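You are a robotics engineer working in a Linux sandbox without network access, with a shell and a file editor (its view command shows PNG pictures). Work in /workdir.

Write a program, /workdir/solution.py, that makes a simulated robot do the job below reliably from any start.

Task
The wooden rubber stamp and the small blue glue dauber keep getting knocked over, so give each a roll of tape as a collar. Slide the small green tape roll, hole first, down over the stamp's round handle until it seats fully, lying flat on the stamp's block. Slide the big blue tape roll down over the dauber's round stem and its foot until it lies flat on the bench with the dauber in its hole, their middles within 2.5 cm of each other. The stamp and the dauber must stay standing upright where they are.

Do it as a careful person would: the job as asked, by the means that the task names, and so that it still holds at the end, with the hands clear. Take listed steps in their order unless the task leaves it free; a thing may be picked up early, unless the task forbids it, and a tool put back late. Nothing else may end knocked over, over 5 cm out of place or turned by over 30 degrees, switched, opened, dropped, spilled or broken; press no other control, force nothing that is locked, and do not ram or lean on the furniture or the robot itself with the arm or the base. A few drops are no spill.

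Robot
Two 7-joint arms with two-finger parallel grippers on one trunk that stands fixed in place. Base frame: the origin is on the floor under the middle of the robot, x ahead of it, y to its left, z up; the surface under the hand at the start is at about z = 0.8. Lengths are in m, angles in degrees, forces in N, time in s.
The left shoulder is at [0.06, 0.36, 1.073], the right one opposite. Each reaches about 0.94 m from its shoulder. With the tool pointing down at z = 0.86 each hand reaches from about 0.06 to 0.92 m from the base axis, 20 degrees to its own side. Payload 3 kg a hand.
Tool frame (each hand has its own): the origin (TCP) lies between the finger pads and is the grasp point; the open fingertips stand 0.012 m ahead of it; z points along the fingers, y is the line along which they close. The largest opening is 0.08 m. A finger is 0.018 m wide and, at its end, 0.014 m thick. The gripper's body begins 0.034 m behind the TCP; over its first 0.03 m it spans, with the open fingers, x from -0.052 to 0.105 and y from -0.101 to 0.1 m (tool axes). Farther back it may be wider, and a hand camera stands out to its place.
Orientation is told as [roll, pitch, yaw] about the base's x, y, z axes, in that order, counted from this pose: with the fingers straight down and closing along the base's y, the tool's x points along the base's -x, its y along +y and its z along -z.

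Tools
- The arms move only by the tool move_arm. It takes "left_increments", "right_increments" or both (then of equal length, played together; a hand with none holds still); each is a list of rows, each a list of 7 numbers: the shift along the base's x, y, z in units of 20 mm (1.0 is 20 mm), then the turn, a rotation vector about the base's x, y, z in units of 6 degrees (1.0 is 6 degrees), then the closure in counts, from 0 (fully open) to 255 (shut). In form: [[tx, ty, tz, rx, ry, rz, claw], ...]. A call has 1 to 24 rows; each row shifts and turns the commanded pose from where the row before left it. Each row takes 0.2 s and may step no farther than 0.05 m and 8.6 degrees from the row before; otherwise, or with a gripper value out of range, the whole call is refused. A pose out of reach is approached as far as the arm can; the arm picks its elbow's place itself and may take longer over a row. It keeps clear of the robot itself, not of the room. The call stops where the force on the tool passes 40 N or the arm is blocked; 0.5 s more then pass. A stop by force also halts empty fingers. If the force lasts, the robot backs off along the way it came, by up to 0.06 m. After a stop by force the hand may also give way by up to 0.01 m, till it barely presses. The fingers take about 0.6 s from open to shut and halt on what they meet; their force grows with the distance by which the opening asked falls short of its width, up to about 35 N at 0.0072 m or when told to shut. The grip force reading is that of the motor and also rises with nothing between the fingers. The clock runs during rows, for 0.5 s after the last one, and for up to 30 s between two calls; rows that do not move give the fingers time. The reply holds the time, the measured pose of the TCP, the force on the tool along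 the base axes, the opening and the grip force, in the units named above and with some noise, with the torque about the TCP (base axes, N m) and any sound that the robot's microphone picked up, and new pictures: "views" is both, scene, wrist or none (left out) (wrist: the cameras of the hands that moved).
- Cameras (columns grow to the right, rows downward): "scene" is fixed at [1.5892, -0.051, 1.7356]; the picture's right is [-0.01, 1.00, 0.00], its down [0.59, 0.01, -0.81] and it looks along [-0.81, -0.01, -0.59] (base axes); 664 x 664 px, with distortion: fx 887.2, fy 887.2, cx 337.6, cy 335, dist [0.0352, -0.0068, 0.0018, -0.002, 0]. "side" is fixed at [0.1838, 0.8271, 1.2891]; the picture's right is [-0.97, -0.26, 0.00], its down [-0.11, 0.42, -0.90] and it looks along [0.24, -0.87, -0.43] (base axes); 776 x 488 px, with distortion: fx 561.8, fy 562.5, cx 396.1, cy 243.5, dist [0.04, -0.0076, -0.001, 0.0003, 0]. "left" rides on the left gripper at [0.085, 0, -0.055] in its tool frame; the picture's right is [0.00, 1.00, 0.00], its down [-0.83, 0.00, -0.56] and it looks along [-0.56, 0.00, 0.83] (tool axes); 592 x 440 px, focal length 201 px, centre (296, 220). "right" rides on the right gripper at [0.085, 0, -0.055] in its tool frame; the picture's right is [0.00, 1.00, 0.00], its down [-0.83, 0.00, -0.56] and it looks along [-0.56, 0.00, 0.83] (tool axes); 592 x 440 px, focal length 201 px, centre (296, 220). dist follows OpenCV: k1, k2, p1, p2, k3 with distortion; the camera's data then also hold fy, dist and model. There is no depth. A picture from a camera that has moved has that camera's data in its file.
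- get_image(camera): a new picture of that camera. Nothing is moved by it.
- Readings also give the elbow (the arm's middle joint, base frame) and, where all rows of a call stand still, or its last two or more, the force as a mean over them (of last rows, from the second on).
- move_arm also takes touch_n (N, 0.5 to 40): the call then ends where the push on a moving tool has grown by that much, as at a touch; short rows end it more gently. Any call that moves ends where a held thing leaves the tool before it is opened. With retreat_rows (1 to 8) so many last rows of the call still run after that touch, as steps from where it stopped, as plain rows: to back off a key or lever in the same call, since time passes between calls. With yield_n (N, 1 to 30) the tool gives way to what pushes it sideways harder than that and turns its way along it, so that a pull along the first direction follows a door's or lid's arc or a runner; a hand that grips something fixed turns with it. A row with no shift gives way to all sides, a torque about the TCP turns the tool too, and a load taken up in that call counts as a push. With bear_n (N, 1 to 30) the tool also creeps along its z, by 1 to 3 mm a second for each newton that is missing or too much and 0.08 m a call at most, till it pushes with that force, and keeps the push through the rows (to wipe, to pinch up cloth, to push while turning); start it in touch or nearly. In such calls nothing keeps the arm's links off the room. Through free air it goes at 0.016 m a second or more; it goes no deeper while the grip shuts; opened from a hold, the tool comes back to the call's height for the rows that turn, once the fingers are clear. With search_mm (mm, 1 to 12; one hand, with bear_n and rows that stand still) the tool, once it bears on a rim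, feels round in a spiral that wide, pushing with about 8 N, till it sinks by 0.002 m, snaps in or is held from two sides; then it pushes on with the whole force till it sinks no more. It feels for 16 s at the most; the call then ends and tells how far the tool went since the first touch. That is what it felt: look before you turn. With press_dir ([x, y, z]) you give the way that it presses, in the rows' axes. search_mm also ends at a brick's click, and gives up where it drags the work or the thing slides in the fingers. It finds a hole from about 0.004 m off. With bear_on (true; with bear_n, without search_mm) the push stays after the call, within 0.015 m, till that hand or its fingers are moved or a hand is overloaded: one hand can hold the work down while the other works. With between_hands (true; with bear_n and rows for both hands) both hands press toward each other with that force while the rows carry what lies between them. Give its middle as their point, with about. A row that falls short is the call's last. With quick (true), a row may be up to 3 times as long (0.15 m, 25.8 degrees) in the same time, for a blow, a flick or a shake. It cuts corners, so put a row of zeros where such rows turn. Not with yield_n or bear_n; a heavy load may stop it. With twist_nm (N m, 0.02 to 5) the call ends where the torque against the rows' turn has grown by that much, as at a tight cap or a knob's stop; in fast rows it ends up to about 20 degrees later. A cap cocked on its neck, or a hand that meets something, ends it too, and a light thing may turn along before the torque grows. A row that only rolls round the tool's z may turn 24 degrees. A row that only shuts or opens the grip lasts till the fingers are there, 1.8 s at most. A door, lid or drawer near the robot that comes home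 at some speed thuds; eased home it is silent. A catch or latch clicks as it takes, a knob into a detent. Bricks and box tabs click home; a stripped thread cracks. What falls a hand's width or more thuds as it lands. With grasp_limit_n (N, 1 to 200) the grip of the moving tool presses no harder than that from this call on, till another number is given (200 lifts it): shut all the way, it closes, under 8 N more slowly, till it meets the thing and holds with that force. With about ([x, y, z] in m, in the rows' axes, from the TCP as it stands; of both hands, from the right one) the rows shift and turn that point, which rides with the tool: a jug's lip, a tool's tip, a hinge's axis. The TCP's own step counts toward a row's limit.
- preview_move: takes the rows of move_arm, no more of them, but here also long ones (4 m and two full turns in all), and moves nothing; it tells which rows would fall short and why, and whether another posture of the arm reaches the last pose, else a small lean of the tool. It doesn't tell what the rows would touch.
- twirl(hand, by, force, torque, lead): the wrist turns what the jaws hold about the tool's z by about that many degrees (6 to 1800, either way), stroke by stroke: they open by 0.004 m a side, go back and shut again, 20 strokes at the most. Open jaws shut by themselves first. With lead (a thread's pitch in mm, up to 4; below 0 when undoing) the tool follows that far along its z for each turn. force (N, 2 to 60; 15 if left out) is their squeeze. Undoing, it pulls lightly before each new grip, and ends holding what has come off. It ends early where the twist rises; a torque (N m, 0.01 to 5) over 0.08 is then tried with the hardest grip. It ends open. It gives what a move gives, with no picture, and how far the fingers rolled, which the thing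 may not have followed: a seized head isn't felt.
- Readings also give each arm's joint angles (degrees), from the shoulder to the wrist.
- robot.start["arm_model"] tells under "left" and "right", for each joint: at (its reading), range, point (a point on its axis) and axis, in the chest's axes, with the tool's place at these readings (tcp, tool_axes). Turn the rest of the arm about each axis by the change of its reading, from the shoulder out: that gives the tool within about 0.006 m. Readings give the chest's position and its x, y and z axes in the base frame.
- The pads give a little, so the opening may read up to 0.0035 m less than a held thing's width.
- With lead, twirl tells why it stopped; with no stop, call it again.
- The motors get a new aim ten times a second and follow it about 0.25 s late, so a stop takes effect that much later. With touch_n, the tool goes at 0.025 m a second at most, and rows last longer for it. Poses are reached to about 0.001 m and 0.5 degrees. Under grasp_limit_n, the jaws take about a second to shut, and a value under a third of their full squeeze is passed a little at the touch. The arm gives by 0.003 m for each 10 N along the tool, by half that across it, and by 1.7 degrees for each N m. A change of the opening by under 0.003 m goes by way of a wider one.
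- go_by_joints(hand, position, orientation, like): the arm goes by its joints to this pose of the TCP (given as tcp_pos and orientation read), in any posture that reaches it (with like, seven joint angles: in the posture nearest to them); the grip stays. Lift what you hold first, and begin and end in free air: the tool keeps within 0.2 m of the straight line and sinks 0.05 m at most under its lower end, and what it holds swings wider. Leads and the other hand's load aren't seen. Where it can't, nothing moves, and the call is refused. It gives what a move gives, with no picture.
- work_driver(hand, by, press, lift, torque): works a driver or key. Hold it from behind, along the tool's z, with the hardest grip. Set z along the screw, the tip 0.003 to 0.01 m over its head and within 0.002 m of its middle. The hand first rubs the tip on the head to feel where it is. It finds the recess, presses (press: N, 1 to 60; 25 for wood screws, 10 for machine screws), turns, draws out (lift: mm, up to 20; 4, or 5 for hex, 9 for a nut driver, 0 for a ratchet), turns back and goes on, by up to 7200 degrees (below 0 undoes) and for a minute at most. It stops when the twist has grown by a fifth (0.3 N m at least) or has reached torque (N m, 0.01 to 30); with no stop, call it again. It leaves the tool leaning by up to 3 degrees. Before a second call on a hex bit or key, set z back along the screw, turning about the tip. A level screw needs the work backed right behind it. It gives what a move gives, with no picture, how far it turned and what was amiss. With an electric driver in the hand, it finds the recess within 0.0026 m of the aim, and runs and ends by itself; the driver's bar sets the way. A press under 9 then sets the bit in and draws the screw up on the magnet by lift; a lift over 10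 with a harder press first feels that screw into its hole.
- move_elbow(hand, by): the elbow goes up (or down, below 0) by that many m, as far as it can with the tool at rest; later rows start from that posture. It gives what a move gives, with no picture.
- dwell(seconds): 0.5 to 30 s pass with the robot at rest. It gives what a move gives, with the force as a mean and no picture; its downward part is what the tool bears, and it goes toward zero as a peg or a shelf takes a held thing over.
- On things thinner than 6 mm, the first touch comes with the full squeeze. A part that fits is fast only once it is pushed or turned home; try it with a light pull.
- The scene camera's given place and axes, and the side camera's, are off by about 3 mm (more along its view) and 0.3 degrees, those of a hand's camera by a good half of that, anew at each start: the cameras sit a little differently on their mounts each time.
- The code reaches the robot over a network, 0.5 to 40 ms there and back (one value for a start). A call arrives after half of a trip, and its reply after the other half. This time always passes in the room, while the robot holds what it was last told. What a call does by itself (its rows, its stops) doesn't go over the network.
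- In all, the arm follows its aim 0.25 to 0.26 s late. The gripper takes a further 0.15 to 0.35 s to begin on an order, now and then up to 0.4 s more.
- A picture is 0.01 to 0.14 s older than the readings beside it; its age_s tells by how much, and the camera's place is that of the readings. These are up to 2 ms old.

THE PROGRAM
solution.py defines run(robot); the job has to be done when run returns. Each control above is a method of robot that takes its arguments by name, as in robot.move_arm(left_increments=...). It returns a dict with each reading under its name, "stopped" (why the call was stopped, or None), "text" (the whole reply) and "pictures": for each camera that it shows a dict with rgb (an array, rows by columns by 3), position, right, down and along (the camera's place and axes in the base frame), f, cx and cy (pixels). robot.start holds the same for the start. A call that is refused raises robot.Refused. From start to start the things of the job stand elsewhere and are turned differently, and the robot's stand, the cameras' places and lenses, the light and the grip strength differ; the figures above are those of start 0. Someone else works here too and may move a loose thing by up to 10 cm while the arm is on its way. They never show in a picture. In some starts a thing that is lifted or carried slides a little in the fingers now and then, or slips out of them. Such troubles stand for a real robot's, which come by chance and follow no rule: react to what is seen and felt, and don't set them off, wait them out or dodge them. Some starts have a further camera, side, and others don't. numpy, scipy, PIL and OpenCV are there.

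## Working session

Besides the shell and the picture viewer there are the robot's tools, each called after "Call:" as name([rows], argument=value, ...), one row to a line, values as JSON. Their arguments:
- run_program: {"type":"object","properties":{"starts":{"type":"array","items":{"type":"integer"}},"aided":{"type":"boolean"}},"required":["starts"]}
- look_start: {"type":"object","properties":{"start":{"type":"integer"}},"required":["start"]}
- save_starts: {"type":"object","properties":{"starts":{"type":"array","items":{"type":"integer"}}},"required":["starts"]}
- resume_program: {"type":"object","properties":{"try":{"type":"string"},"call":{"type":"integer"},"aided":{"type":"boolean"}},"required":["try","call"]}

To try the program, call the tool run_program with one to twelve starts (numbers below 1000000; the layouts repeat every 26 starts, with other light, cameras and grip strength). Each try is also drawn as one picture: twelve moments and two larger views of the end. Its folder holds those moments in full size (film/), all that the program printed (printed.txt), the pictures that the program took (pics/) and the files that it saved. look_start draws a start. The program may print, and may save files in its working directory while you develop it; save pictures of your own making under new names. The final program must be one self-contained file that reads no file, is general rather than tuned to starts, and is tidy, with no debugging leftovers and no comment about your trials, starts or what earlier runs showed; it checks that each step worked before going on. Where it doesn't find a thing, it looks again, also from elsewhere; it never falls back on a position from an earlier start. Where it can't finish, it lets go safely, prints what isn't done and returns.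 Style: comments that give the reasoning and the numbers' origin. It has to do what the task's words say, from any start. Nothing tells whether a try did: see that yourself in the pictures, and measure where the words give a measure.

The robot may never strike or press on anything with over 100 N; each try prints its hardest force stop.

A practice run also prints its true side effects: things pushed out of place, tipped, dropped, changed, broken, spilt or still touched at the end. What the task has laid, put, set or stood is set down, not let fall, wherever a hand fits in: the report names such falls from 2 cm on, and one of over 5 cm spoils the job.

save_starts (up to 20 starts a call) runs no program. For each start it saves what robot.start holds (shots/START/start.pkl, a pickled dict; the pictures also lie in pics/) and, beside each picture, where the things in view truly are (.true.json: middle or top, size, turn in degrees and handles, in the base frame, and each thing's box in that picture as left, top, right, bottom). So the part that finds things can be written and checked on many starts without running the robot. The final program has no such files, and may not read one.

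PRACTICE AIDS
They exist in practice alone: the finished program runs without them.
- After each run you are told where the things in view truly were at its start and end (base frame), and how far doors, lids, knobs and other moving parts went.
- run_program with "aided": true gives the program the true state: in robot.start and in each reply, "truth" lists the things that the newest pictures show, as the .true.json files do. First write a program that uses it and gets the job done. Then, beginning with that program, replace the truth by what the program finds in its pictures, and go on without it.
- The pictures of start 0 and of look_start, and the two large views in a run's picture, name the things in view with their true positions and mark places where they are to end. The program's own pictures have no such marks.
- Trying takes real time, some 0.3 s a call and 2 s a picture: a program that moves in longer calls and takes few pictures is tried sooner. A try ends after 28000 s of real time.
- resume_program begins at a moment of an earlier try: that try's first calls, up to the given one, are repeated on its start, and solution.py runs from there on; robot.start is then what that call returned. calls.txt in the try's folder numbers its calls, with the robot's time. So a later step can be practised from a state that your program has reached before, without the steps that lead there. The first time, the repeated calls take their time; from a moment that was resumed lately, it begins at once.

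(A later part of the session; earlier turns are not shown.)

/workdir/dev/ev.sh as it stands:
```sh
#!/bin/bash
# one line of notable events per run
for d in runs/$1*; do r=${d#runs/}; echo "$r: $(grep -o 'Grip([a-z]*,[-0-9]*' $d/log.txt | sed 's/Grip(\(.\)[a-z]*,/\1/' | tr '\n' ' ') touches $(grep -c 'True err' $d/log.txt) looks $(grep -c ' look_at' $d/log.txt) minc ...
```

Call:
run_program(starts=[6,8,9,10,12,13,14,15,16,17,21,44])

```text
start 6: the program ran to its end; ended at 139 s after 81 calls; force stops 0; side effects: none; picture: runs/013_start6/film.png
truly, at the start (base frame, m): insulating tape middle [0.475, -0.388, 0.809], turned -115.0 degrees; rubber stamp middle [0.586, -0.37, 0.839], turned -17.0 degrees; masking tape middle [0.446, 0.271, 0.812], turned -109.0 degrees; steel bench top top [0.788, 0.025, 0.8], turned -90.0 degrees; clamp pad middle [0.677, -0.434, 0.83], slid to -0.0 (shut 0.0, open 0.03); pine blank middle [0.719, 0.041, 0.834], turned -89.0 degrees; cork pad middle [0.715, 0.194, 0.811], turned -90.0 degrees; pine blank middle [0.72, 0.043, 0.822], turned -90.0 degrees; cork pad middle [0.716, 0.192, 0.808], turned -93.0 degrees; cork pad middle [0.715, 0.195, 0.805], turned -88.0 degrees; green cork tray middle [0.715, 0.194, 0.809], turned -90.0 degrees; pine blank middle [0.72, 0.041, 0.81], turned -88.0 degrees; press platen middle [0.801, -0.343, 0.946], slid to -0.0 (shut 0.0, open 0.07); blue glue dauber middle [0.493, 0.076, 0.826], turned -90.0 degrees; blue parts box middle [0.72, -0.016, 0.822], turned -90.0 degrees; pine blank middle [0.722, -0.074, 0.834], turned -88.0 degrees
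truly, at the end (base frame, m): insulating tape middle [0.586, -0.369, 0.826], turned 23.0 degrees; rubber stamp middle [0.586, -0.37, 0.839], turned -17.0 degrees; masking tape middle [0.489, 0.07, 0.812], turned -175.0 degrees
truly, parts that move: clamp pad slides from 0 (shut) to 30 (open) mm: -0 at the start, -0 to -0 on the way, -0 at the end; press platen slides from 0 (shut) to 70 (open) mm: -0 at the start, -0 to -0 on the way, -0 at the end; fittings drawer slides from 0 (shut) to 340 (open) mm: 0 at the start, 0 to 0 on the way, 0 at the end; transfer pusher slides from 0 (shut) to 122 (open) mm: -0 at the start, -0 to -0 on the way, -0 at the end; packing drawer slides from 0 (shut) to 340 (open) mm: 0 at the start, 0 to 0 on the way, 0 at the end; tools drawer slides from 0 (shut) to 340 (open) mm: 0 at the start, 0 to 0 on the way, 0 at the end; stock drawer slides from 0 (shut) to 340 (open) mm: 0 at the start, 0 to 0 on the way, 0 at the end
Setback: the green tape roll has slipped out of the fingers.
Done: the green tape roll around the rubber stamp.
Done: the blue tape roll around the glue dauber.

start 8: the program ran to its end; ended at 113 s after 62 calls; force stops 0; side effects: none; picture: runs/013_start8/film.png
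truly, at the start (base frame, m): insulating tape middle [0.451, -0.252, 0.809], turned -36.0 degrees; rubber stamp middle [0.597, -0.319, 0.839], turned 17.0 degrees; masking tape middle [0.493, 0.402, 0.812], turned -87.0 degrees; steel bench top top [0.788, 0.025, 0.8], turned -90.0 degrees; clamp pad middle [0.677, -0.434, 0.83], slid to -0.0 (shut 0.0, open 0.03); press platen middle [0.801, -0.343, 0.946], slid to -0.0 (shut 0.0, open 0.07); blue glue dauber middle [0.441, -0.061, 0.826], turned -90.0 degrees; cork pad middle [0.715, 0.241, 0.811], turned -90.0 degrees; pine blank middle [0.719, 0.088, 0.834], turned -89.0 degrees; cork pad middle [0.716, 0.239, 0.808], turned -93.0 degrees; cork pad middle [0.715, 0.242, 0.805], turned -88.0 degrees; green cork tray middle [0.715, 0.241, 0.809], turned -90.0 degrees; pine blank middle [0.72, 0.09, 0.822], turned -90.0 degrees; pine blank middle [0.72, 0.088, 0.81], turned -88.0 degrees; fittings drawer middle [0.506, -0.257, 0.675], slid to 0.0 (shut 0.0, open 0.34); grooved pine coaster middle [0.705, 0.381, 0.806], turned -82.0 degrees
truly, at the end (base frame, m): insulating tape middle [0.596, -0.319, 0.826], turned 146.0 degrees; rubber stamp middle [0.597, -0.319, 0.839], turned 17.0 degrees; masking tape middle [0.445, -0.054, 0.812], turned -153.0 degrees; steel bench top top [0.788, 0.025, 0.8], turned -90.0 degrees
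truly, parts that move: clamp pad slides from 0 (shut) to 30 (open) mm: -0 at the start, -0 to -0 on the way, -0 at the end; press platen slides from 0 (shut) to 70 (open) mm: -0 at the start, -0 to -0 on the way, -0 at the end; fittings drawer slides from 0 (shut) to 340 (open) mm: 0 at the start, 0 to 0 on the way, 0 at the end; packing drawer slides from 0 (shut) to 340 (open) mm: 0 at the start, 0 to 0 on the way, 0 at the end; transfer pusher slides from 0 (shut) to 122 (open) mm: -0 at the start, -0 to -0 on the way, -0 at the end; tools drawer slides from 0 (shut) to 340 (open) mm: 0 at the start, 0 to 0 on the way, 0 at the end; stock drawer slides from 0 (shut) to 340 (open) mm: 0 at the start, 0 to 0 on the way, 0 at the end
Done: the green tape roll around the rubber stamp.
Done: the blue tape roll around the glue dauber.

start 9: the program ran to its end; ended at 145 s after 84 calls; force stops 0; side effects: none; picture: runs/013_start9/film.png
truly, at the start (base frame, m): insulating tape middle [0.554, -0.33, 0.809], turned 44.0 degrees; rubber stamp middle [0.796, -0.082, 0.839], turned 60.0 degrees; masking tape middle [0.363, 0.374, 0.812], turned 11.0 degrees; steel bench top top [0.738, -0.025, 0.8], turned -90.0 degrees; pine blank middle [0.672, -0.082, 0.834], turned -88.0 degrees; pine blank middle [0.671, -0.082, 0.822], turned -88.0 degrees; grooved pine coaster middle [0.655, 0.326, 0.806], turned -82.0 degrees; blue glue dauber middle [0.422, 0.176, 0.826], turned -90.0 degrees; pine blank middle [0.672, -0.082, 0.81], turned -90.0 degrees; cork pad middle [0.665, 0.186, 0.811], turned -90.0 degrees; blue parts box middle [0.67, -0.024, 0.822], turned -90.0 degrees; cork pad middle [0.666, 0.184, 0.808], turned -93.0 degrees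; cork pad middle [0.665, 0.187, 0.805], turned -88.0 degrees; grooved pine coaster middle [0.65, 0.461, 0.806], turned -96.0 degrees; green cork tray middle [0.665, 0.186, 0.809], turned -90.0 degrees; press platen middle [0.751, -0.393, 0.946], slid to -0.0 (shut 0.0, open 0.07)
truly, at the end (base frame, m): insulating tape middle [0.796, -0.082, 0.826], turned 90.0 degrees; rubber stamp middle [0.796, -0.082, 0.839], turned 60.0 degrees; masking tape middle [0.417, 0.179, 0.812], turned -104.0 degrees; steel bench top top [0.738, -0.025, 0.8], turned -90.0 degrees
truly, parts that move: press platen slides from 0 (shut) to 70 (open) mm: -0 at the start, -0 to -0 on the way, -0 at the end; clamp pad slides from 0 (shut) to 30 (open) mm: -0 at the start, -0 to -0 on the way, -0 at the end; black vacuum lever turns from -25 (shut) to 25 (open) degrees: -25 at the start, -25 to -25 on the way, -25 at the end; transfer pusher slides from 0 (shut) to 122 (open) mm: -0 at the start, -0 to -0 on the way, -0 at the end; fittings drawer slides from 0 (shut) to 340 (open) mm: 0 at the start, 0 to 0 on the way, 0 at the end; yellow clamp lever turns from -25 (shut) to 25 (open) degrees: -25 at the start, -25 to -25 on the way, -25 at the end; red press lever turns from -25 (shut) to 25 (open) degrees: -25 at the start, -25 to -25 on the way, -25 at the end; blue transfer lever turns from -25 (shut) to 25 (open) degrees: -25 at the start, -25 to -25 on the way, -25 at the end
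Setback: the green tape roll has moved under the hand.
Setback: the blue tape roll had slid to the fingertips and was laid down.
Done: the green tape roll around the rubber stamp.
Done: the blue tape roll around the glue dauber.

start 10: the program ran to its end; ended at 100 s after 59 calls; force stops 0; side effects: none; picture: runs/013_start10/film.png
truly, at the start (base frame, m): insulating tape middle [0.42, -0.071, 0.809], turned -171.0 degrees; rubber stamp middle [0.666, -0.23, 0.839], turned 50.0 degrees; masking tape middle [0.436, 0.161, 0.812], turned 120.0 degrees; steel bench top top [0.788, 0.025, 0.8], turned -90.0 degrees; cork pad middle [0.715, 0.199, 0.811], turned -90.0 degrees; cork pad middle [0.716, 0.197, 0.808], turned -93.0 degrees; cork pad middle [0.715, 0.2, 0.805], turned -88.0 degrees; green cork tray middle [0.715, 0.199, 0.809], turned -90.0 degrees; clamp pad middle [0.677, -0.434, 0.83], slid to -0.0 (shut 0.0, open 0.03); pine blank middle [0.719, 0.046, 0.834], turned -89.0 degrees; press platen middle [0.801, -0.343, 0.946], slid to -0.0 (shut 0.0, open 0.07); pine blank middle [0.72, 0.048, 0.822], turned -91.0 degrees; pine blank middle [0.72, 0.046, 0.81], turned -88.0 degrees; grooved pine coaster middle [0.705, 0.339, 0.806], turned -82.0 degrees; blue parts box middle [0.72, -0.011, 0.822], turned -90.0 degrees; grooved pine coaster middle [0.819, -0.465, 0.864], turned -90.0 degrees
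truly, at the end (base frame, m): insulating tape middle [0.664, -0.234, 0.826], turned 160.0 degrees; rubber stamp middle [0.666, -0.23, 0.839], turned 50.0 degrees; masking tape middle [0.49, -0.109, 0.812], turned 19.0 degrees; steel bench top top [0.788, 0.025, 0.8], turned -90.0 degrees
truly, parts that move: clamp pad slides from 0 (shut) to 30 (open) mm: -0 at the start, -0 to -0 on the way, -0 at the end; press platen slides from 0 (shut) to 70 (open) mm: -0 at the start, -0 to -0 on the way, -0 at the end; transfer pusher slides from 0 (shut) to 122 (open) mm: -0 at the start, -0 to -0 on the way, -0 at the end; fittings drawer slides from 0 (shut) to 340 (open) mm: 0 at the start, 0 to 0 on the way, 0 at the end; tools drawer slides from 0 (shut) to 340 (open) mm: 0 at the start, 0 to 0 on the way, 0 at the end
Done: the green tape roll around the rubber stamp.
Done: the blue tape roll around the glue dauber.

start 12: the program ran to its end; ended at 100 s after 59 calls; force stops 0; side effects: none; picture: runs/013_start12/film.png
truly, at the start (base frame, m): insulating tape middle [0.488, -0.127, 0.809], turned 125.0 degrees; rubber stamp middle [0.616, -0.172, 0.839], turned -168.0 degrees; masking tape middle [0.458, 0.172, 0.812], turned -5.0 degrees; steel bench top top [0.688, -0.025, 0.8], turned -90.0 degrees; press platen middle [0.701, -0.393, 0.946], slid to -0.0 (shut 0.0, open 0.07); cork pad middle [0.615, 0.198, 0.811], turned -90.0 degrees; blue glue dauber middle [0.327, 0.177, 0.826], turned -90.0 degrees; cork pad middle [0.616, 0.196, 0.808], turned -93.0 degrees; cork pad middle [0.615, 0.199, 0.805], turned -88.0 degrees; green cork tray middle [0.615, 0.198, 0.809], turned -90.0 degrees; grooved pine coaster middle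 [0.605, 0.338, 0.806], turned -82.0 degrees; pine blank middle [0.622, -0.07, 0.834], turned -88.0 degrees; pine blank middle [0.621, -0.07, 0.822], turned -88.0 degrees; pine blank middle [0.619, 0.045, 0.834], turned -89.0 degrees; pine blank middle [0.622, -0.07, 0.81], turned -90.0 degrees; pine blank middle [0.62, 0.047, 0.822], turned -90.0 degrees
truly, at the end (base frame, m): insulating tape middle [0.615, -0.172, 0.826], turned 73.0 degrees; rubber stamp middle [0.616, -0.172, 0.839], turned -168.0 degrees; masking tape middle [0.322, 0.183, 0.812], turned -86.0 degrees; steel bench top top [0.688, -0.025, 0.8], turned -90.0 degrees
truly, parts that move: press platen slides from 0 (shut) to 70 (open) mm: -0 at the start, -0 to -0 on the way, -0 at the end; clamp pad slides from 0 (shut) to 30 (open) mm: -0 at the start, -0 to -0 on the way, -0 at the end; black vacuum lever turns from -25 (shut) to 25 (open) degrees: -25 at the start, -25 to -25 on the way, -25 at the end; yellow clamp lever turns from -25 (shut) to 25 (open) degrees: -25 at the start, -25 to -25 on the way, -25 at the end; red press lever turns from -25 (shut) to 25 (open) degrees: -25 at the start, -25 to -25 on the way, -25 at the end; blue transfer lever turns from -25 (shut) to 25 (open) degrees: -25 at the start, -25 to -25 on the way, -25 at the end; tools drawer slides from 0 (shut) to 340 (open) mm: 0 at the start, 0 to 0 on the way, 0 at the end; stock drawer slides from 0 (shut) to 340 (open) mm: 0 at the start, 0 to 0 on the way, 0 at the end
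Done: the green tape roll around the rubber stamp.
Done: the blue tape roll around the glue dauber.

start 13: the program ran to its end; ended at 119 s after 69 calls; force stops 0; side effects: none; picture: runs/013_start13/film.png
truly, at the start (base frame, m): insulating tape middle [0.551, -0.383, 0.809], turned 150.0 degrees; rubber stamp middle [0.49, -0.186, 0.839], turned -172.0 degrees; masking tape middle [0.462, 0.447, 0.812], turned 88.0 degrees; steel bench top top [0.738, -0.025, 0.8], turned -90.0 degrees; grooved pine coaster middle [0.655, 0.335, 0.806], turned -82.0 degrees; cork pad middle [0.665, 0.195, 0.811], turned -90.0 degrees; cork pad middle [0.666, 0.193, 0.808], turned -93.0 degrees; cork pad middle [0.665, 0.196, 0.805], turned -88.0 degrees; green cork tray middle [0.665, 0.195, 0.809], turned -90.0 degrees; press platen middle [0.751, -0.393, 0.946], slid to -0.0 (shut 0.0, open 0.07); sanding block middle [0.79, 0.32, 0.815], turned -80.0 degrees; grooved pine coaster middle [0.65, 0.47, 0.806], turned -96.0 degrees; pine blank middle [0.669, 0.042, 0.834], turned -89.0 degrees; pine blank middle [0.67, 0.044, 0.822], turned -90.0 degrees; pine blank middle [0.67, 0.042, 0.81], turned -88.0 degrees; beeswax tin middle [0.8, 0.44, 0.813], turned -90.0 degrees
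truly, at the end (base frame, m): insulating tape middle [0.49, -0.186, 0.826], turned -175.0 degrees; rubber stamp middle [0.49, -0.186, 0.839], turned -172.0 degrees; masking tape middle [0.437, 0.1, 0.812], turned 47.0 degrees; steel bench top top [0.738, -0.025, 0.8], turned -90.0 degrees
truly, parts that move: press platen slides from 0 (shut) to 70 (open) mm: -0 at the start, -0 to -0 on the way, -0 at the end; clamp pad slides from 0 (shut) to 30 (open) mm: -0 at the start, -0 to -0 on the way, -0 at the end; fittings drawer slides from 0 (shut) to 340 (open) mm: 0 at the start, 0 to 0 on the way, 0 at the end; transfer pusher slides from 0 (shut) to 122 (open) mm: -0 at the start, -0 to -0 on the way, -0 at the end; packing drawer slides from 0 (shut) to 340 (open) mm: 0 at the start, 0 to 0 on the way, 0 at the end; tools drawer slides from 0 (shut) to 340 (open) mm: 0 at the start, 0 to 0 on the way, 0 at the end; stock drawer slides from 0 (shut) to 340 (open) mm: 0 at the start, 0 to 0 on the way, 0 at the end
Setback: the blue tape roll has moved under the hand.
Done: the green tape roll around the rubber stamp.
Done: the blue tape roll around the glue dauber.

start 14: the program ran to its end; ended at 115 s after 66 calls; force stops 0; side effects: none; picture: runs/013_start14/film.png
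truly, at the start (base frame, m): insulating tape middle [0.338, -0.298, 0.809], turned 75.0 degrees; rubber stamp middle [0.599, -0.217, 0.839], turned 11.0 degrees; masking tape middle [0.418, 0.155, 0.812], turned -170.0 degrees; steel bench top top [0.738, 0.025, 0.8], turned -90.0 degrees; clamp pad middle [0.627, -0.434, 0.83], slid to -0.0 (shut 0.0, open 0.03); press platen middle [0.751, -0.343, 0.946], slid to -0.0 (shut 0.0, open 0.07); blue glue dauber middle [0.42, -0.231, 0.826], turned -90.0 degrees; pine blank middle [0.672, -0.043, 0.834], turned -88.0 degrees; pine blank middle [0.669, 0.072, 0.834], turned -89.0 degrees; pine blank middle [0.671, -0.043, 0.822], turned -88.0 degrees; pine blank middle [0.67, 0.074, 0.822], turned -90.0 degrees; blue parts box middle [0.67, 0.015, 0.822], turned -90.0 degrees; pine blank middle [0.672, -0.043, 0.81], turned -90.0 degrees; pine blank middle [0.67, 0.072, 0.81], turned -88.0 degrees; grooved pine coaster middle [0.769, -0.464, 0.864], turned -90.0 degrees; black suction head middle [0.753, -0.595, 0.885], turned -90.0 degrees
truly, at the end (base frame, m): insulating tape middle [0.599, -0.218, 0.826], turned 114.0 degrees; rubber stamp middle [0.599, -0.217, 0.839], turned 11.0 degrees; masking tape middle [0.426, -0.228, 0.812], turned -131.0 degrees
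truly, parts that move: clamp pad slides from 0 (shut) to 30 (open) mm: -0 at the start, -0 to -0 on the way, -0 at the end; press platen slides from 0 (shut) to 70 (open) mm: -0 at the start, -0 to -0 on the way, -0 at the end; fittings drawer slides from 0 (shut) to 340 (open) mm: 0 at the start, 0 to 0 on the way, 0 at the end; transfer pusher slides from 0 (shut) to 122 (open) mm: -0 at the start, -0 to -0 on the way, -0 at the end
Setback: the green tape roll has moved under the hand.
Done: the green tape roll around the rubber stamp.
Done: the blue tape roll around the glue dauber.

start 15: the program ran to its end; ended at 124 s after 79 calls; force stops 0; side effects: none; picture: runs/013_start15/film.png
truly, at the start (base frame, m): insulating tape middle [0.518, -0.181, 0.809], turned -168.0 degrees; rubber stamp middle [0.681, -0.29, 0.839], turned 161.0 degrees; masking tape middle [0.592, 0.349, 0.812], turned -92.0 degrees; steel bench top top [0.838, -0.025, 0.8], turned -90.0 degrees; cork pad middle [0.765, 0.191, 0.811], turned -90.0 degrees; cork pad middle [0.766, 0.189, 0.808], turned -93.0 degrees; cork pad middle [0.765, 0.192, 0.805], turned -88.0 degrees; green cork tray middle [0.765, 0.191, 0.809], turned -90.0 degrees; pine blank middle [0.769, 0.038, 0.834], turned -89.0 degrees; pine blank middle [0.77, 0.04, 0.822], turned -91.0 degrees; blue glue dauber middle [0.491, -0.018, 0.826], turned -90.0 degrees; pine blank middle [0.77, 0.038, 0.81], turned -88.0 degrees; grooved pine coaster middle [0.755, 0.331, 0.806], turned -82.0 degrees; press platen middle [0.851, -0.393, 0.946], slid to -0.0 (shut 0.0, open 0.07); blue parts box middle [0.77, -0.019, 0.822], turned -90.0 degrees; clamp pad middle [0.727, -0.484, 0.83],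 slid to -0.0 (shut 0.0, open 0.03)
truly, at the end (base frame, m): insulating tape middle [0.679, -0.289, 0.826], turned -142.0 degrees; rubber stamp middle [0.681, -0.29, 0.839], turned 161.0 degrees; masking tape middle [0.493, -0.012, 0.812], turned -142.0 degrees; steel bench top top [0.838, -0.025, 0.8], turned -90.0 degrees
truly, parts that move: press platen slides from 0 (shut) to 70 (open) mm: -0 at the start, -0 to -0 on the way, -0 at the end; clamp pad slides from 0 (shut) to 30 (open) mm: -0 at the start, -0 to -0 on the way, -0 at the end; fittings drawer slides from 0 (shut) to 340 (open) mm: 0 at the start, 0 to 0 on the way, 0 at the end; packing drawer slides from 0 (shut) to 340 (open) mm: 0 at the start, 0 to 0 on the way, 0 at the end; tools drawer slides from 0 (shut) to 340 (open) mm: 0 at the start, 0 to 0 on the way, 0 at the end; stock drawer slides from 0 (shut) to 340 (open) mm: 0 at the start, 0 to 0 on the way, 0 at the end
Setback: the green tape roll has slipped out of the fingers.
Done: the green tape roll around the rubber stamp.
Done: the blue tape roll around the glue dauber.

start 16: the program ran to its end; ended at 101 s after 60 calls; force stops 0; side effects: none; picture: runs/013_start16/film.png
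truly, at the start (base frame, m): insulating tape middle [0.825, -0.322, 0.809], turned 111.0 degrees; rubber stamp middle [0.764, -0.024, 0.839], turned 171.0 degrees; masking tape middle [0.47, 0.251, 0.812], turned 135.0 degrees; steel bench top top [0.893, 0.151, 0.8], turned -45.0 degrees; cork pad middle [0.692, 0.248, 0.811], turned -45.0 degrees; cork pad middle [0.694, 0.248, 0.808], turned -48.0 degrees; cork pad middle [0.692, 0.25, 0.805], turned -43.0 degrees; green cork tray middle [0.692, 0.248, 0.809], turned -45.0 degrees; grooved pine coaster middle [0.586, 0.34, 0.806], turned -37.0 degrees; pine blank middle [0.803, 0.143, 0.834], turned -43.0 degrees; pine blank middle [0.803, 0.146, 0.822], turned -45.0 degrees; pine blank middle [0.804, 0.144, 0.81], turned -43.0 degrees; grooved pine coaster middle [0.487, 0.432, 0.806], turned -51.0 degrees; blue parts box middle [0.844, 0.104, 0.822], turned -45.0 degrees; sanding block middle [0.692, 0.425, 0.815], turned -35.0 degrees; pine blank middle [0.886, 0.064, 0.834], turned -43.0 degrees
truly, at the end (base frame, m): insulating tape middle [0.762, -0.023, 0.826], turned 176.0 degrees; rubber stamp middle [0.764, -0.024, 0.839], turned 171.0 degrees; masking tape middle [0.749, -0.159, 0.812], turned 120.0 degrees; steel bench top top [0.893, 0.151, 0.8], turned -45.0 degrees
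truly, parts that move: fittings drawer slides from 0 (shut) to 340 (open) mm: 0 at the start, 0 to 0 on the way, 0 at the end; clamp pad slides from 0 (shut) to 30 (open) mm: -0 at the start, -0 to -0 on the way, -0 at the end; packing drawer slides from 0 (shut) to 340 (open) mm: 0 at the start, 0 to 0 on the way, 0 at the end; press platen slides from 0 (shut) to 70 (open) mm: -0 at the start, -0 to -0 on the way, -0 at the end; tools drawer slides from 0 (shut) to 340 (open) mm: 0 at the start, 0 to 0 on the way, 0 at the end; stock drawer slides from 0 (shut) to 340 (open) mm: 0 at the start, 0 to 0 on the way, 0 at the end
Done: the green tape roll around the rubber stamp.
Done: the blue tape roll around the glue dauber.

start 17: the program ran to its end; ended at 89 s after 58 calls; force stops 0; side effects: none; picture: runs/013_start17/film.png
truly, at the start (base frame, m): insulating tape middle [0.629, -0.374, 0.809], turned 76.0 degrees; rubber stamp middle [0.709, -0.263, 0.839], turned 14.0 degrees; masking tape middle [0.468, 0.087, 0.812], turned 55.0 degrees; steel bench top top [0.788, -0.075, 0.8], turned -90.0 degrees; blue glue dauber middle [0.546, -0.039, 0.826], turned -90.0 degrees; pine blank middle [0.722, -0.161, 0.834], turned -88.0 degrees; pine blank middle [0.721, -0.161, 0.822], turned -88.0 degrees; pine blank middle [0.722, -0.161, 0.81], turned -90.0 degrees; press platen middle [0.801, -0.443, 0.946], slid to -0.0 (shut 0.0, open 0.07); fittings drawer middle [0.506, -0.357, 0.675], slid to 0.0 (shut 0.0, open 0.34); clamp pad middle [0.677, -0.534, 0.83], slid to -0.0 (shut 0.0, open 0.03); blue parts box middle [0.72, -0.103, 0.822], turned -90.0 degrees
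truly, at the end (base frame, m): insulating tape middle [0.711, -0.264, 0.826], turned 78.0 degrees; rubber stamp middle [0.709, -0.263, 0.839], turned 14.0 degrees; masking tape middle [0.539, -0.037, 0.812], turned 35.0 degrees; steel bench top top [0.788, -0.075, 0.8], turned -90.0 degrees
truly, parts that move: press platen slides from 0 (shut) to 70 (open) mm: -0 at the start, -0 to -0 on the way, -0 at the end; fittings drawer slides from 0 (shut) to 340 (open) mm: 0 at the start, 0 to 0 on the way, 0 at the end; clamp pad slides from 0 (shut) to 30 (open) mm: -0 at the start, -0 to -0 on the way, -0 at the end; packing drawer slides from 0 (shut) to 340 (open) mm: 0 at the start, 0 to 0 on the way, 0 at the end; black vacuum lever turns from -25 (shut) to 25 (open) degrees: -25 at the start, -25 to -25 on the way, -25 at the end; yellow clamp lever turns from -25 (shut) to 25 (open) degrees: -25 at the start, -25 to -25 on the way, -25 at the end; tools drawer slides from 0 (shut) to 340 (open) mm: 0 at the start, 0 to 0 on the way, 0 at the end; stock drawer slides from 0 (shut) to 340 (open) mm: 0 at the start, 0 to 0 on the way, 0 at the end
Done: the green tape roll around the rubber stamp.
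Done: the blue tape roll around the glue dauber.

start 21: the program ran to its end; ended at 136 s after 89 calls; force stops 0; side effects: none; picture: runs/013_start21/film.png
truly, at the start (base frame, m): insulating tape middle [0.35, -0.352, 0.809], turned -115.0 degrees; rubber stamp middle [0.89, -0.353, 0.839], turned 90.0 degrees; masking tape middle [0.408, 0.263, 0.812], turned -15.0 degrees; steel bench top top [0.738, -0.125, 0.8], turned -90.0 degrees; blue glue dauber middle [0.409, -0.087, 0.826], turned -90.0 degrees; press platen middle [0.751, -0.493, 0.946], slid to -0.0 (shut 0.0, open 0.07); pine blank middle [0.672, -0.22, 0.834], turned -88.0 degrees; cork pad middle [0.665, 0.048, 0.811], turned -90.0 degrees; pine blank middle [0.671, -0.22, 0.822], turned -88.0 degrees; cork pad middle [0.666, 0.046, 0.808], turned -93.0 degrees; cork pad middle [0.665, 0.049, 0.805], turned -88.0 degrees; green cork tray middle [0.665, 0.048, 0.809], turned -90.0 degrees; pine blank middle [0.672, -0.22, 0.81], turned -90.0 degrees; pine blank middle [0.669, -0.105, 0.834], turned -89.0 degrees; grooved pine coaster middle [0.655, 0.188, 0.806], turned -82.0 degrees; pine blank middle [0.67, -0.103, 0.822], turned -91.0 degrees
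truly, at the end (base frame, m): insulating tape middle [0.888, -0.353, 0.826], turned 28.0 degrees; rubber stamp middle [0.89, -0.353, 0.839], turned 90.0 degrees; masking tape middle [0.403, -0.081, 0.812], turned -99.0 degrees; steel bench top top [0.738, -0.125, 0.8], turned -90.0 degrees
truly, parts that move: press platen slides from 0 (shut) to 70 (open) mm: -0 at the start, -0 to -0 on the way, -0 at the end; clamp pad slides from 0 (shut) to 30 (open) mm: -0 at the start, -0 to -0 on the way, -0 at the end; fittings drawer slides from 0 (shut) to 340 (open) mm: 0 at the start, 0 to 0 on the way, 0 at the end; packing drawer slides from 0 (shut) to 340 (open) mm: 0 at the start, 0 to 0 on the way, 0 at the end; black vacuum lever turns from -25 (shut) to 25 (open) degrees: -25 at the start, -25 to -25 on the way, -25 at the end; yellow clamp lever turns from -25 (shut) to 25 (open) degrees: -25 at the start, -25 to -25 on the way, -25 at the end; red press lever turns from -25 (shut) to 25 (open) degrees: -25 at the start, -25 to -25 on the way, -25 at the end; tools drawer slides from 0 (shut) to 340 (open) mm: 0 at the start, 0 to 0 on the way, 0 at the end
Setback: the blue tape roll has moved under the hand.
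Setback: the blue tape roll lies 20 mm from where it was seen.
Setback: the blue tape roll has slipped out of the fingers.
Done: the green tape roll around the rubber stamp.
Done: the blue tape roll around the glue dauber.

start 44: the program ran to its end; ended at 162 s after 100 calls; force stops 0; side effects: none; picture: runs/013_start44/film.png
truly, at the start (base frame, m): insulating tape middle [0.525, -0.172, 0.809], turned -64.0 degrees; rubber stamp middle [0.84, -0.079, 0.839], turned 145.0 degrees; masking tape middle [0.406, 0.361, 0.812], turned -90.0 degrees; steel bench top top [0.688, 0.125, 0.8], turned -90.0 degrees; press platen middle [0.701, -0.243, 0.946], slid to -0.0 (shut 0.0, open 0.07); pine blank middle [0.619, 0.195, 0.834], turned -89.0 degrees; cork pad middle [0.615, 0.348, 0.811], turned -90.0 degrees; cork pad middle [0.616, 0.346, 0.808], turned -93.0 degrees; cork pad middle [0.616, 0.349, 0.805], turned -88.0 degrees; green cork tray middle [0.615, 0.348, 0.809], turned -90.0 degrees; pine blank middle [0.62, 0.197, 0.822], turned -91.0 degrees; pine blank middle [0.62, 0.195, 0.81], turned -88.0 degrees; blue parts box middle [0.62, 0.138, 0.822], turned -90.0 degrees; cork glue pot middle [0.743, 0.173, 0.815], turned -90.0 degrees; grooved pine coaster middle [0.605, 0.488, 0.806], turned -82.0 degrees; green feed lever middle [0.863, 0.305, 0.883], turned to -25.0 degrees (shut -25.0, open 25.0)
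truly, at the end (base frame, m): insulating tape middle [0.84, -0.08, 0.826], turned -78.0 degrees; rubber stamp middle [0.84, -0.079, 0.839], turned 145.0 degrees; masking tape middle [0.319, 0.099, 0.812], turned 9.0 degrees; steel bench top top [0.688, 0.125, 0.8], turned -90.0 degrees
truly, parts that move: press platen slides from 0 (shut) to 70 (open) mm: -0 at the start, -0 to -0 on the way, -0 at the end; green feed lever turns from -25 (shut) to 25 (open) degrees: -25 at the start, -25 to -25 on the way, -25 at the end; black vacuum lever turns from -25 (shut) to 25 (open) degrees: -25 at the start, -25 to -25 on the way, -25 at the end; yellow clamp lever turns from -25 (shut) to 25 (open) degrees: -25 at the start, -25 to -25 on the way, -25 at the end; clamp pad slides from 0 (shut) to 30 (open) mm: -0 at the start, -0 to -0 on the way, -0 at the end; transfer pusher slides from 0 (shut) to 122 (open) mm: -0 at the start, -0 to -0 on the way, -0 at the end; red press lever turns from -25 (shut) to 25 (open) degrees: -25 at the start, -25 to -25 on the way, -25 at the end; blue transfer lever turns from -25 (shut) to 25 (open) degrees: -25 at the start, -25 to -25 on the way, -25 at the end
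Setback: the blue tape roll has moved under the hand.
Setback: the blue tape roll has slipped out of the fingers.
Setback: the blue tape roll has slipped out of the fingers.
Done: the green tape roll around the rubber stamp.
Done: the blue tape roll around the glue dauber.
```

```bash
cd /workdir; dev/ev.sh 013
```

```text
013_start10: r12 r0  touches 1 looks 0 minconf 0.5704 0.6616 0.7341  glimpse 0.9862 
013_start12: r12 r0  touches 1 looks 0 minconf 0.8861 0.9147 0.9202  glimpse 0.9407 
013_start13: r45 l0 l0  touches 2 looks 0 minconf 0 0.8076 0.9068  glimpse 0.877 
013_start14: l45 l45 l0  touches 2 looks 0 minconf 0 0.8603 0.8898  glimpse 0.8117 
013_start15: r12 r45 l0  touches 2 looks 0 minconf 0.8513 0.8886 0.9057  glimpse 0.8864 
013_start16: r45 r0  touches 2 looks 0 minconf 0.906 0.9129 0.932  glimpse 0.9194 
013_start17: r12 r0  touches 1 looks 0 minconf 0.737 0.8344 0.8467  glimpse 0.9821 
013_start21: r35 r0 r0 r0 r0  touches 2 looks 0 minconf 0 0.002961 0.7933  glimpse 0.8996 
013_start44: l40 l0 l0 l0 l0  touches 2 looks 0 minconf 0 0.8662 0.8728  glimpse 0.914 
013_start6: r45 r45 l0  touches 2 looks 0 minconf 0.7018 0.8069 0.8949  glimpse 0.8726 
013_start8: r45 l0  touches 2 looks 0 minconf 0.794 0.9025 0.9349  glimpse 0.873 
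013_start9: r25 r25 r0 r0  touches 2 looks 0 minconf 0 0.8886 0.8966  glimpse 0.9304 
```

```bash
cd /workdir; wc -l src/*; cat src/a_head.py src/b_vision.py
```

```text
   67 src/a_head.py
  283 src/b_vision.py
  243 src/c_bench.py
  293 src/d_arm.py
  526 src/e_job.py
 1412 total
"""Collar the rubber stamp with the green tape roll, then the glue dauber with the blue one.

The program finds the bench and the four things by colour and outline, plans each grip and each
move against a model of the arms and of the bench's equipment, measures roll and peg once more
with the hand's camera, and lowers the roll by feel.  After every step it looks whether the step
worked, and if not it carries on from wherever the things then are.

Lengths are in metres and angles in degrees, in the robot's base frame unless a comment says
otherwise.  "Peg" is the stamp or the dauber.
"""
import copy
import itertools

import cv2
import numpy as np
from scipy.spatial.transform import Rotation

BENCH_Z = 0.8                       # the bench's top, from the task
UP = np.array([0.0, 0.0, 1.0])
HANDS = ("left", "right")


class Setback(Exception):
    """A step did not work; the text says what was seen or felt."""


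def turn(axis, degrees):
    return Rotation.from_euler(axis, degrees, degrees=True).as_matrix()


def norm(v):
    return np.linalg.norm(v, axis=-1)


def ramp(x, low, high):
    return np.clip((x - low) / (high - low), 0, 1)


def cheapest(options):
    """Of tuples that begin with their cost, the one with the least."""
    return min(options, key=lambda option: option[0])


def other_than(hand):
    return HANDS[hand == "left"]


class Pose:
    """A place p and a rotation matrix R."""

    def __init__(self, p, R=np.eye(3)):
        self.p, self.R = np.array(p, float), np.array(R, float)

    def __call__(self, points):
        return np.asarray(points) @ self.R.T + self.p

    def __mul__(self, other):
        return Pose(self(other.p), self.R @ other.R)

    def inverse(self):
        return Pose(-self.p @ self.R, self.R.T)

    @property
    def tilt(self):
        return np.degrees(np.arccos(np.clip(self.R[2, 2], -1, 1)))


# ---------------------------------------------------------------------------------------------
# The things.  Their sizes were measured on close pictures; each has its origin in the middle of
# its underside.
# ---------------------------------------------------------------------------------------------

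def turned_part(*profile):
    """Points on a convex solid of revolution, given as (radius, height) pairs."""
    angles = np.linspace(0, 2 * np.pi, 48, endpoint=False)
    return np.array([(r * np.cos(a), r * np.sin(a), z) for r, z in profile for a in angles])


def box_part(xs, ys, zs):
    return np.array(list(itertools.product(xs, ys, zs)), float)


class Thing:
    """parts are the convex pieces that have the thing's colour; radius and height bound it.
    A roll also has a hole, lined by a cardboard core of the outer radius core."""

    def __init__(self, name, colour, radius, height, parts=None, hole=0.0, core=0.0):
        self.name, self.colour, self.radius, self.height = name, colour, radius, height
        self.parts = parts or [turned_part((radius, 0), (radius, height))]
        self.hole, self.core = hole, core
        self.middle = UP * height / 2


GREEN = Thing("green tape roll", "green", 0.031, 0.019, hole=0.0175, core=0.0205)
BLUE = Thing("blue tape roll", "blue", 0.056, 0.025, hole=0.038, core=0.041)
BLOCK_TOP = 0.0165                  # of the stamp's block, where the green roll comes to lie
STAMP = Thing("rubber stamp", "wood", 0.034, 0.078, [
    box_part((-0.03, 0.03), (-0.0142, 0.0142), (0.005, BLOCK_TOP)),
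    turned_part((0.009, BLOCK_TOP), (0.0068, 0.034)),
    turned_part((0.0066, 0.036), (0.0144, 0.056), (0.0154, 0.061), (0.0153, 0.066),
                (0.0133, 0.0708), (0.0095, 0.0745), (0.0045, 0.0768))])
DAUBER = Thing("glue dauber", "blue", 0.025, 0.052, [
    box_part((-0.0195, 0.0195), (-0.0145, 0.0145), (0.009, 0.0135)),
    turned_part((0.0088, 0.0135), (0.0088, 0.049), (0.0063, 0.052))])


# ---------------------------------------------------------------------------------------------
# Seeing
# ---------------------------------------------------------------------------------------------

class View:
    """One picture with its camera, and for each pixel how surely it has each colour."""

    def __init__(self, camera, picture):
        self.camera = camera
        self.origin = np.array(picture["position"], float)
        self.axes = np.array([picture[k] for k in ("right", "down", "along")], float)
        self.focal = np.array([picture["f"], picture.get("fy") or picture["f"]], float)
        self.centre = np.array([picture["cx"], picture["cy"]]) - 0.5    # as an array index
        self.dist = picture.get("dist")
        self.rgb = cv2.GaussianBlur(np.asarray(picture["rgb"], np.float32), (0, 0), 0.6)
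        self.free = np.ones(self.rgb.shape[:2], np.float32)             # 0 where hidden
        # Ratios between the channels don't depend on the brightness (the 10 damps the grain in
        # the dark), and the grey bench and robot tell the colour cast.
        red, green, blue = np.log(self.rgb + 10).transpose(2, 0, 1)
        a, b = red - green, blue - green
        lit = (self.rgb[..., 1] > 40) & (self.rgb.max(axis=2) < 250)
        for limit in (0.2, 0.1):
            grey = lit & (abs(a) < limit) & (abs(b) < limit)
            if grey.any():
                a, b = a - np.median(a[grey]), b - np.median(b[grey])
        # Each ramp is centred about half way from grey to the measured (a, b): green tape
        # (-0.4, -0.35), blue tape and dauber (-0.25, 0.4), wood (0.2, -0.35), hose (0.8, 0).
        self.colour = {
            "green": ramp(np.minimum(-a, -b), 0.05, 0.15),
            "blue": ramp(b - a, 0.22, 0.38) * ramp(b, 0.08, 0.16) * ramp(-a, -0.02, 0.04),
            "wood": (ramp(a - b, 0.2, 0.36) * ramp(a, 0.04, 0.1) * ramp(-b - 0.4 * a, 0.02, 0.1)
                     * ramp(b, -0.95, -0.75)),
            "red": ramp(a, 0.2, 0.4) * ramp(a + b, 0.1, 0.3)}

    def distort(self, xy):
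        if self.dist is None:
            return xy
        k1, k2, p1, p2, k3 = self.dist
        x, y = xy[..., 0], xy[..., 1]
        r2 = np.minimum(x * x + y * y, 2)       # the polynomial folds back far outside the picture
        gain = 1 + r2 * (k1 + r2 * (k2 + r2 * k3))
        return np.stack([x * gain + 2 * p1 * x * y + p2 * (r2 + 2 * x * x),
                         y * gain + 2 * p2 * x * y + p1 * (r2 + 2 * y * y)], -1)

    def project(self, points):
        """The pixels of points, and the pixels per metre there (below 0 behind the camera)."""
        local = (np.asarray(points) - self.origin) @ self.axes.T
        ahead = local[..., 2] > 0.01
        depth = np.where(ahead, local[..., 2], -1)
        uv = self.distort(local[..., :2] / depth[..., None]) * self.focal + self.centre
        return np.where(ahead[..., None], np.clip(uv, -5000, 5000), -5000), self.focal[0] / depth

    def on_level(self, uv, z):
        """Where the rays of pixels come down to the height z (far away if they never do)."""
        xy = seen = (np.asarray(uv) - self.centre) / self.focal
        for _ in range(4):
            xy = xy + seen - self.distort(xy)
        rays = xy @ self.axes[:2] + self.axes[2]
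        return self.origin + rays * (z - self.origin[2]) / np.minimum(rays[..., 2:], -1e-4)

    def cover(self, points):
        """The pixels that a convex solid covers."""
        uv, scale = self.project(points)
        mask = np.zeros_like(self.free)
        if (scale > 0).all():
            cv2.fillConvexPoly(mask, cv2.convexHull(np.round(uv).astype(np.int32)), 1)
        return mask

    def past(self, thing, pose):
        """This view without what a roll's wall, or a peg's stem, hides (and 1.5 mm around it)."""
        hidden = self.cover(pose(thing.parts[-1]))
        if thing.hole:
            hidden -= np.minimum(*[self.cover(pose(turned_part((thing.hole, z))))
                                   for z in (0, thing.height)]) * hidden
        margin = 1 + 2 * int(np.ceil(0.0015 * abs(self.project(pose(thing.middle))[1])))
        view = copy.copy(self)
        view.free = self.free * (1 - cv2.dilate(hidden, np.ones((margin, margin))))
        return view


def sample(image, uv, outside=0):
    """The image's values at the pixels uv, of any shape (..., 2)."""
    uv = np.asarray(uv, np.float32)
    grid = uv.reshape(len(uv) if uv.ndim > 1 else 1, -1, 2)
    values = cv2.remap(image, grid, None, cv2.INTER_LINEAR, borderValue=outside)
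    return values.reshape(uv.shape[:-1] + image.shape[2:])


def crop(image, corner, size):
    shift = np.array([[1, 0, -corner[0]], [0, 1, -corner[1]]], float)
    return cv2.warpAffine(image, shift, (int(size[0]), int(size[1])), flags=cv2.INTER_NEAREST)


def polygons(view, thing, pose):
    """The thing's look as convex polygons: (corners on the thing, their pixels, sign), with the
    sign 1 for a coloured part and -1 for a roll's core and hole."""
    shapes = [(part, 1) for part in thing.parts]
    eye = pose.inverse()(view.origin)[2]
    if thing.core and not -0.005 < eye < thing.height + 0.005:
        shapes.append((turned_part((thing.core, thing.height if eye > 0 else 0)), -1))
    found = []
    for points, sign in shapes:
        uv, scale = view.project(pose(points))
        if scale.min() <= 0 or np.ptp(uv, axis=0).max() > 700:
            return []
        order = cv2.convexHull(uv.astype(np.float32), returnPoints=False).ravel()
        found.append((points[order], uv[order], sign))
    return found


def match(view, thing, pose, slide):
    """Slide the thing's silhouette by up to slide metres in the picture.  Gives the best score
    (the share of its colour inside, less that in a band around), the pose there, and the share
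    of the silhouette that is in view."""
    shapes = polygons(view, thing, pose)
    if not shapes:
        return 0.0, pose, 0.0
    middle = pose(thing.middle)
    at, scale = view.project(middle)
    band, reach = max(2, round(0.007 * scale)), int(np.ceil(slide * scale))
    pixels = np.vstack([uv for _, uv, _ in shapes])
    corner = np.floor(pixels.min(axis=0)).astype(int) - band
    size = np.ceil(pixels.max(axis=0)).astype(int) + band + 1 - corner
    inside = np.zeros(size[::-1], np.float32)
    for _, uv, sign in shapes:
        cv2.fillConvexPoly(inside, np.round((uv - corner) * 16).astype(np.int32), max(sign, 0),
                           shift=4)
    around = cv2.dilate(inside, cv2.getStructuringElement(cv2.MORPH_ELLIPSE, (2 * band + 1,) * 2))
    around -= inside
    free = crop(view.free, corner, size)
    in_view = float((inside * free).sum() / max(inside.sum(), 1))
    if in_view < 0.3:
        return 0.0, pose, 0.0
    stencil = free * (inside / (inside * free).sum() - around / max((around * free).sum(), 1))
    patch = crop(view.colour[thing.colour], corner - reach, size + 2 * reach)
    patch *= crop(view.free, corner - reach, size + 2 * reach)
    _, score, _, best = cv2.minMaxLoc(cv2.matchTemplate(patch, stencil, cv2.TM_CCORR))
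    moved = view.on_level(at + np.array(best) - reach, middle[2])
    return score, Pose(pose.p + moved - middle, pose.R), in_view


def glimpse(view, thing, pose):
    """Whether a thing of which little may be in view has its colour wherever it should show."""
    inner = np.vstack([0.6 * part + 0.4 * part.mean(axis=0) for part in thing.parts])
    uv = view.project(pose(inner))[0]
    colour = sample(view.colour[thing.colour], uv)[sample(view.free, uv) > 0.99]
    return colour.mean() if len(colour) > 10 else 1.0


def outline(view, thing, pose):
    """Points on the thing that lie on the border of its colour in this view, with their pixels
    and the border's normals, which point away from the colour."""
    rims = []
    for points, uv, sign in polygons(view, thing, pose):
        points, uv = np.vstack([points, points[:1]]), np.vstack([uv, uv[:1]])
        sides = np.diff(uv, axis=0)
        normals = sides[:, ::-1] * [1, -1] / np.maximum(norm(sides), 1e-9)[:, None]
        rims.append((points, uv, sign, normals, np.r_[0, np.cumsum(norm(sides))]))
    places, directions = [np.zeros((0, 3))], [np.zeros((0, 2))]
    for rim in rims:
        points, _, sign, normals, along = rim
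        stations = np.arange(0.5, along[-1], max(2, along[-1] / 120))
        on_thing = np.stack([np.interp(stations, along, c) for c in points.T], -1)
        pixels = view.project(pose(on_thing))[0]
        keep = np.ones(len(stations), bool)
        for other in rims:
            if other is not rim and sign > 0 and other[2] > 0:      # covered by another part?
                keep &= ((pixels[:, None] - other[1][:-1]) * other[3]).sum(-1).max(axis=1) > 1
        places.append(on_thing[keep])
        directions.append(sign * normals[np.searchsorted(along, stations) - 1][keep])
    places = np.vstack(places)
    return places, view.project(pose(places))[0], np.vstack(directions)


def edges(view, thing, pose, reach):
    """For each outline point in view, the place within reach metres along its normal where the
    thing's colour ends.  Gives the points, these pixels, the normals and the steps' heights."""
    points, uv, normals = outline(view, thing, pose)
    if len(points):
        around = uv[:, None] + normals[:, None] * np.array([-3, 0, 3])[:, None]
        keep = sample(view.free, around).min(axis=1) > 0.99
        points, uv, normals = points[keep], uv[keep], normals[keep]
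    if not len(points):
        return points, uv, normals, np.zeros(0)
    span = max(3, np.ceil(reach * view.project(pose(thing.middle))[1]))
    offsets = np.arange(-span - 3, span + 3.1, 0.5)
    lines = uv[:, None] + normals[:, None] * offsets[:, None]
    colour = sample(view.colour[thing.colour], lines)
    step = cv2.filter2D(colour, -1, np.array([[1] * 4 + [0] * 5 + [-1] * 4]) / 4)
    step *= cv2.erode(sample(view.free, lines), np.ones((1, 13))) * (abs(offsets) <= span)
    rough = np.argmax(step - 0.3 * abs(offsets) / span, axis=1)
    # The colour finds the right edge, the steepest change of the raw picture its exact place.
    slope = norm(np.gradient(sample(view.rgb, lines), axis=1)) ** 4 + 1e-9
    slope *= abs(offsets - offsets[rough, None]) <= 2
    found = (slope * offsets).sum(axis=1) / slope.sum(axis=1)
    return points, uv + normals * found[:, None], normals, step[np.arange(len(step)), rough]


def fit(views, thing, pose, z_spread=0.003, tilt_spread=0.2, reach=0.008):
    """Fit the thing's outline to its edges in the views, starting at pose, from whose height and
    tilt it may be off by about the spreads.  Gives the pose and the share of the outline in view
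    that then lies on an edge (0 if too little of it is in view)."""
    middle, R = pose(thing.middle), pose.R
    stiffness = np.diag(np.r_[0.1, 0.1, z_spread, np.radians([tilt_spread] * 2 + [30])] ** -2)
    change, share = np.zeros(6), 0.0
    for width in np.geomspace(reach, 0.0015, 7):
        normal, pull, hits = stiffness.copy(), -stiffness @ change, []
        for view in views:
            points, found, normals, steps = edges(view, thing, pose, width)
            if not len(points):
                continue
            world = pose(points)
            uv, scale = view.project(world)
            miss = ((found - uv) * normals).sum(axis=1)
            by_shift = np.stack([((view.project(world + 1e-4 * axis)[0] - uv) * normals).sum(axis=1)
                                 for axis in np.eye(3)], -1) / 1e-4
            jacobian = np.hstack([by_shift, np.cross(world - pose(thing.middle), by_shift)])
            # Neighbours err alike, so an outline counts as 40 points that are good to a pixel.
            weight = ramp(steps, 0.2, 0.6) / (1 + (miss / (0.5 + 0.3 * width * scale)) ** 2) ** 2
            weight *= min(1, 40 / len(points))
            normal += jacobian.T * weight @ jacobian
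            pull += jacobian.T * weight @ miss
            hits.extend((steps > 0.3) & (abs(miss) < 1 + 0.001 * scale))
        if len(hits) < 12:
            return pose, 0.0
        change, share = change + np.linalg.solve(normal, pull), float(np.mean(hits))
        turned = Rotation.from_rotvec(change[3:]).as_matrix() @ R
        pose = Pose(middle + change[:3] - turned @ thing.middle, turned)
    return pose, share


def hide_hand(view, tool, opening):
    """Leave the fingers and the palm out of a hand camera's view (their sizes from the task and
    from these pictures, plus 2 mm for the play in the camera's mount)."""
    for side in (-1, 1):
        def slab(inner, outer, x, z):
            return box_part((-x, x), side * (opening / 2 + np.array([inner, outer])), [z])
        pad_root = slab(-0.003, 0.018, 0.012, -0.011)
        tip = np.vstack([slab(-0.003, 0.015, 0.012, 0.014), pad_root])
        back = np.vstack([pad_root, slab(0, 0.031, 0.014, -0.022), slab(0, 0.031, 0.014, -0.045)])
        view.free *= (1 - view.cover(tool(tip))) * (1 - view.cover(tool(back)))
    view.free[365:] = 0
```

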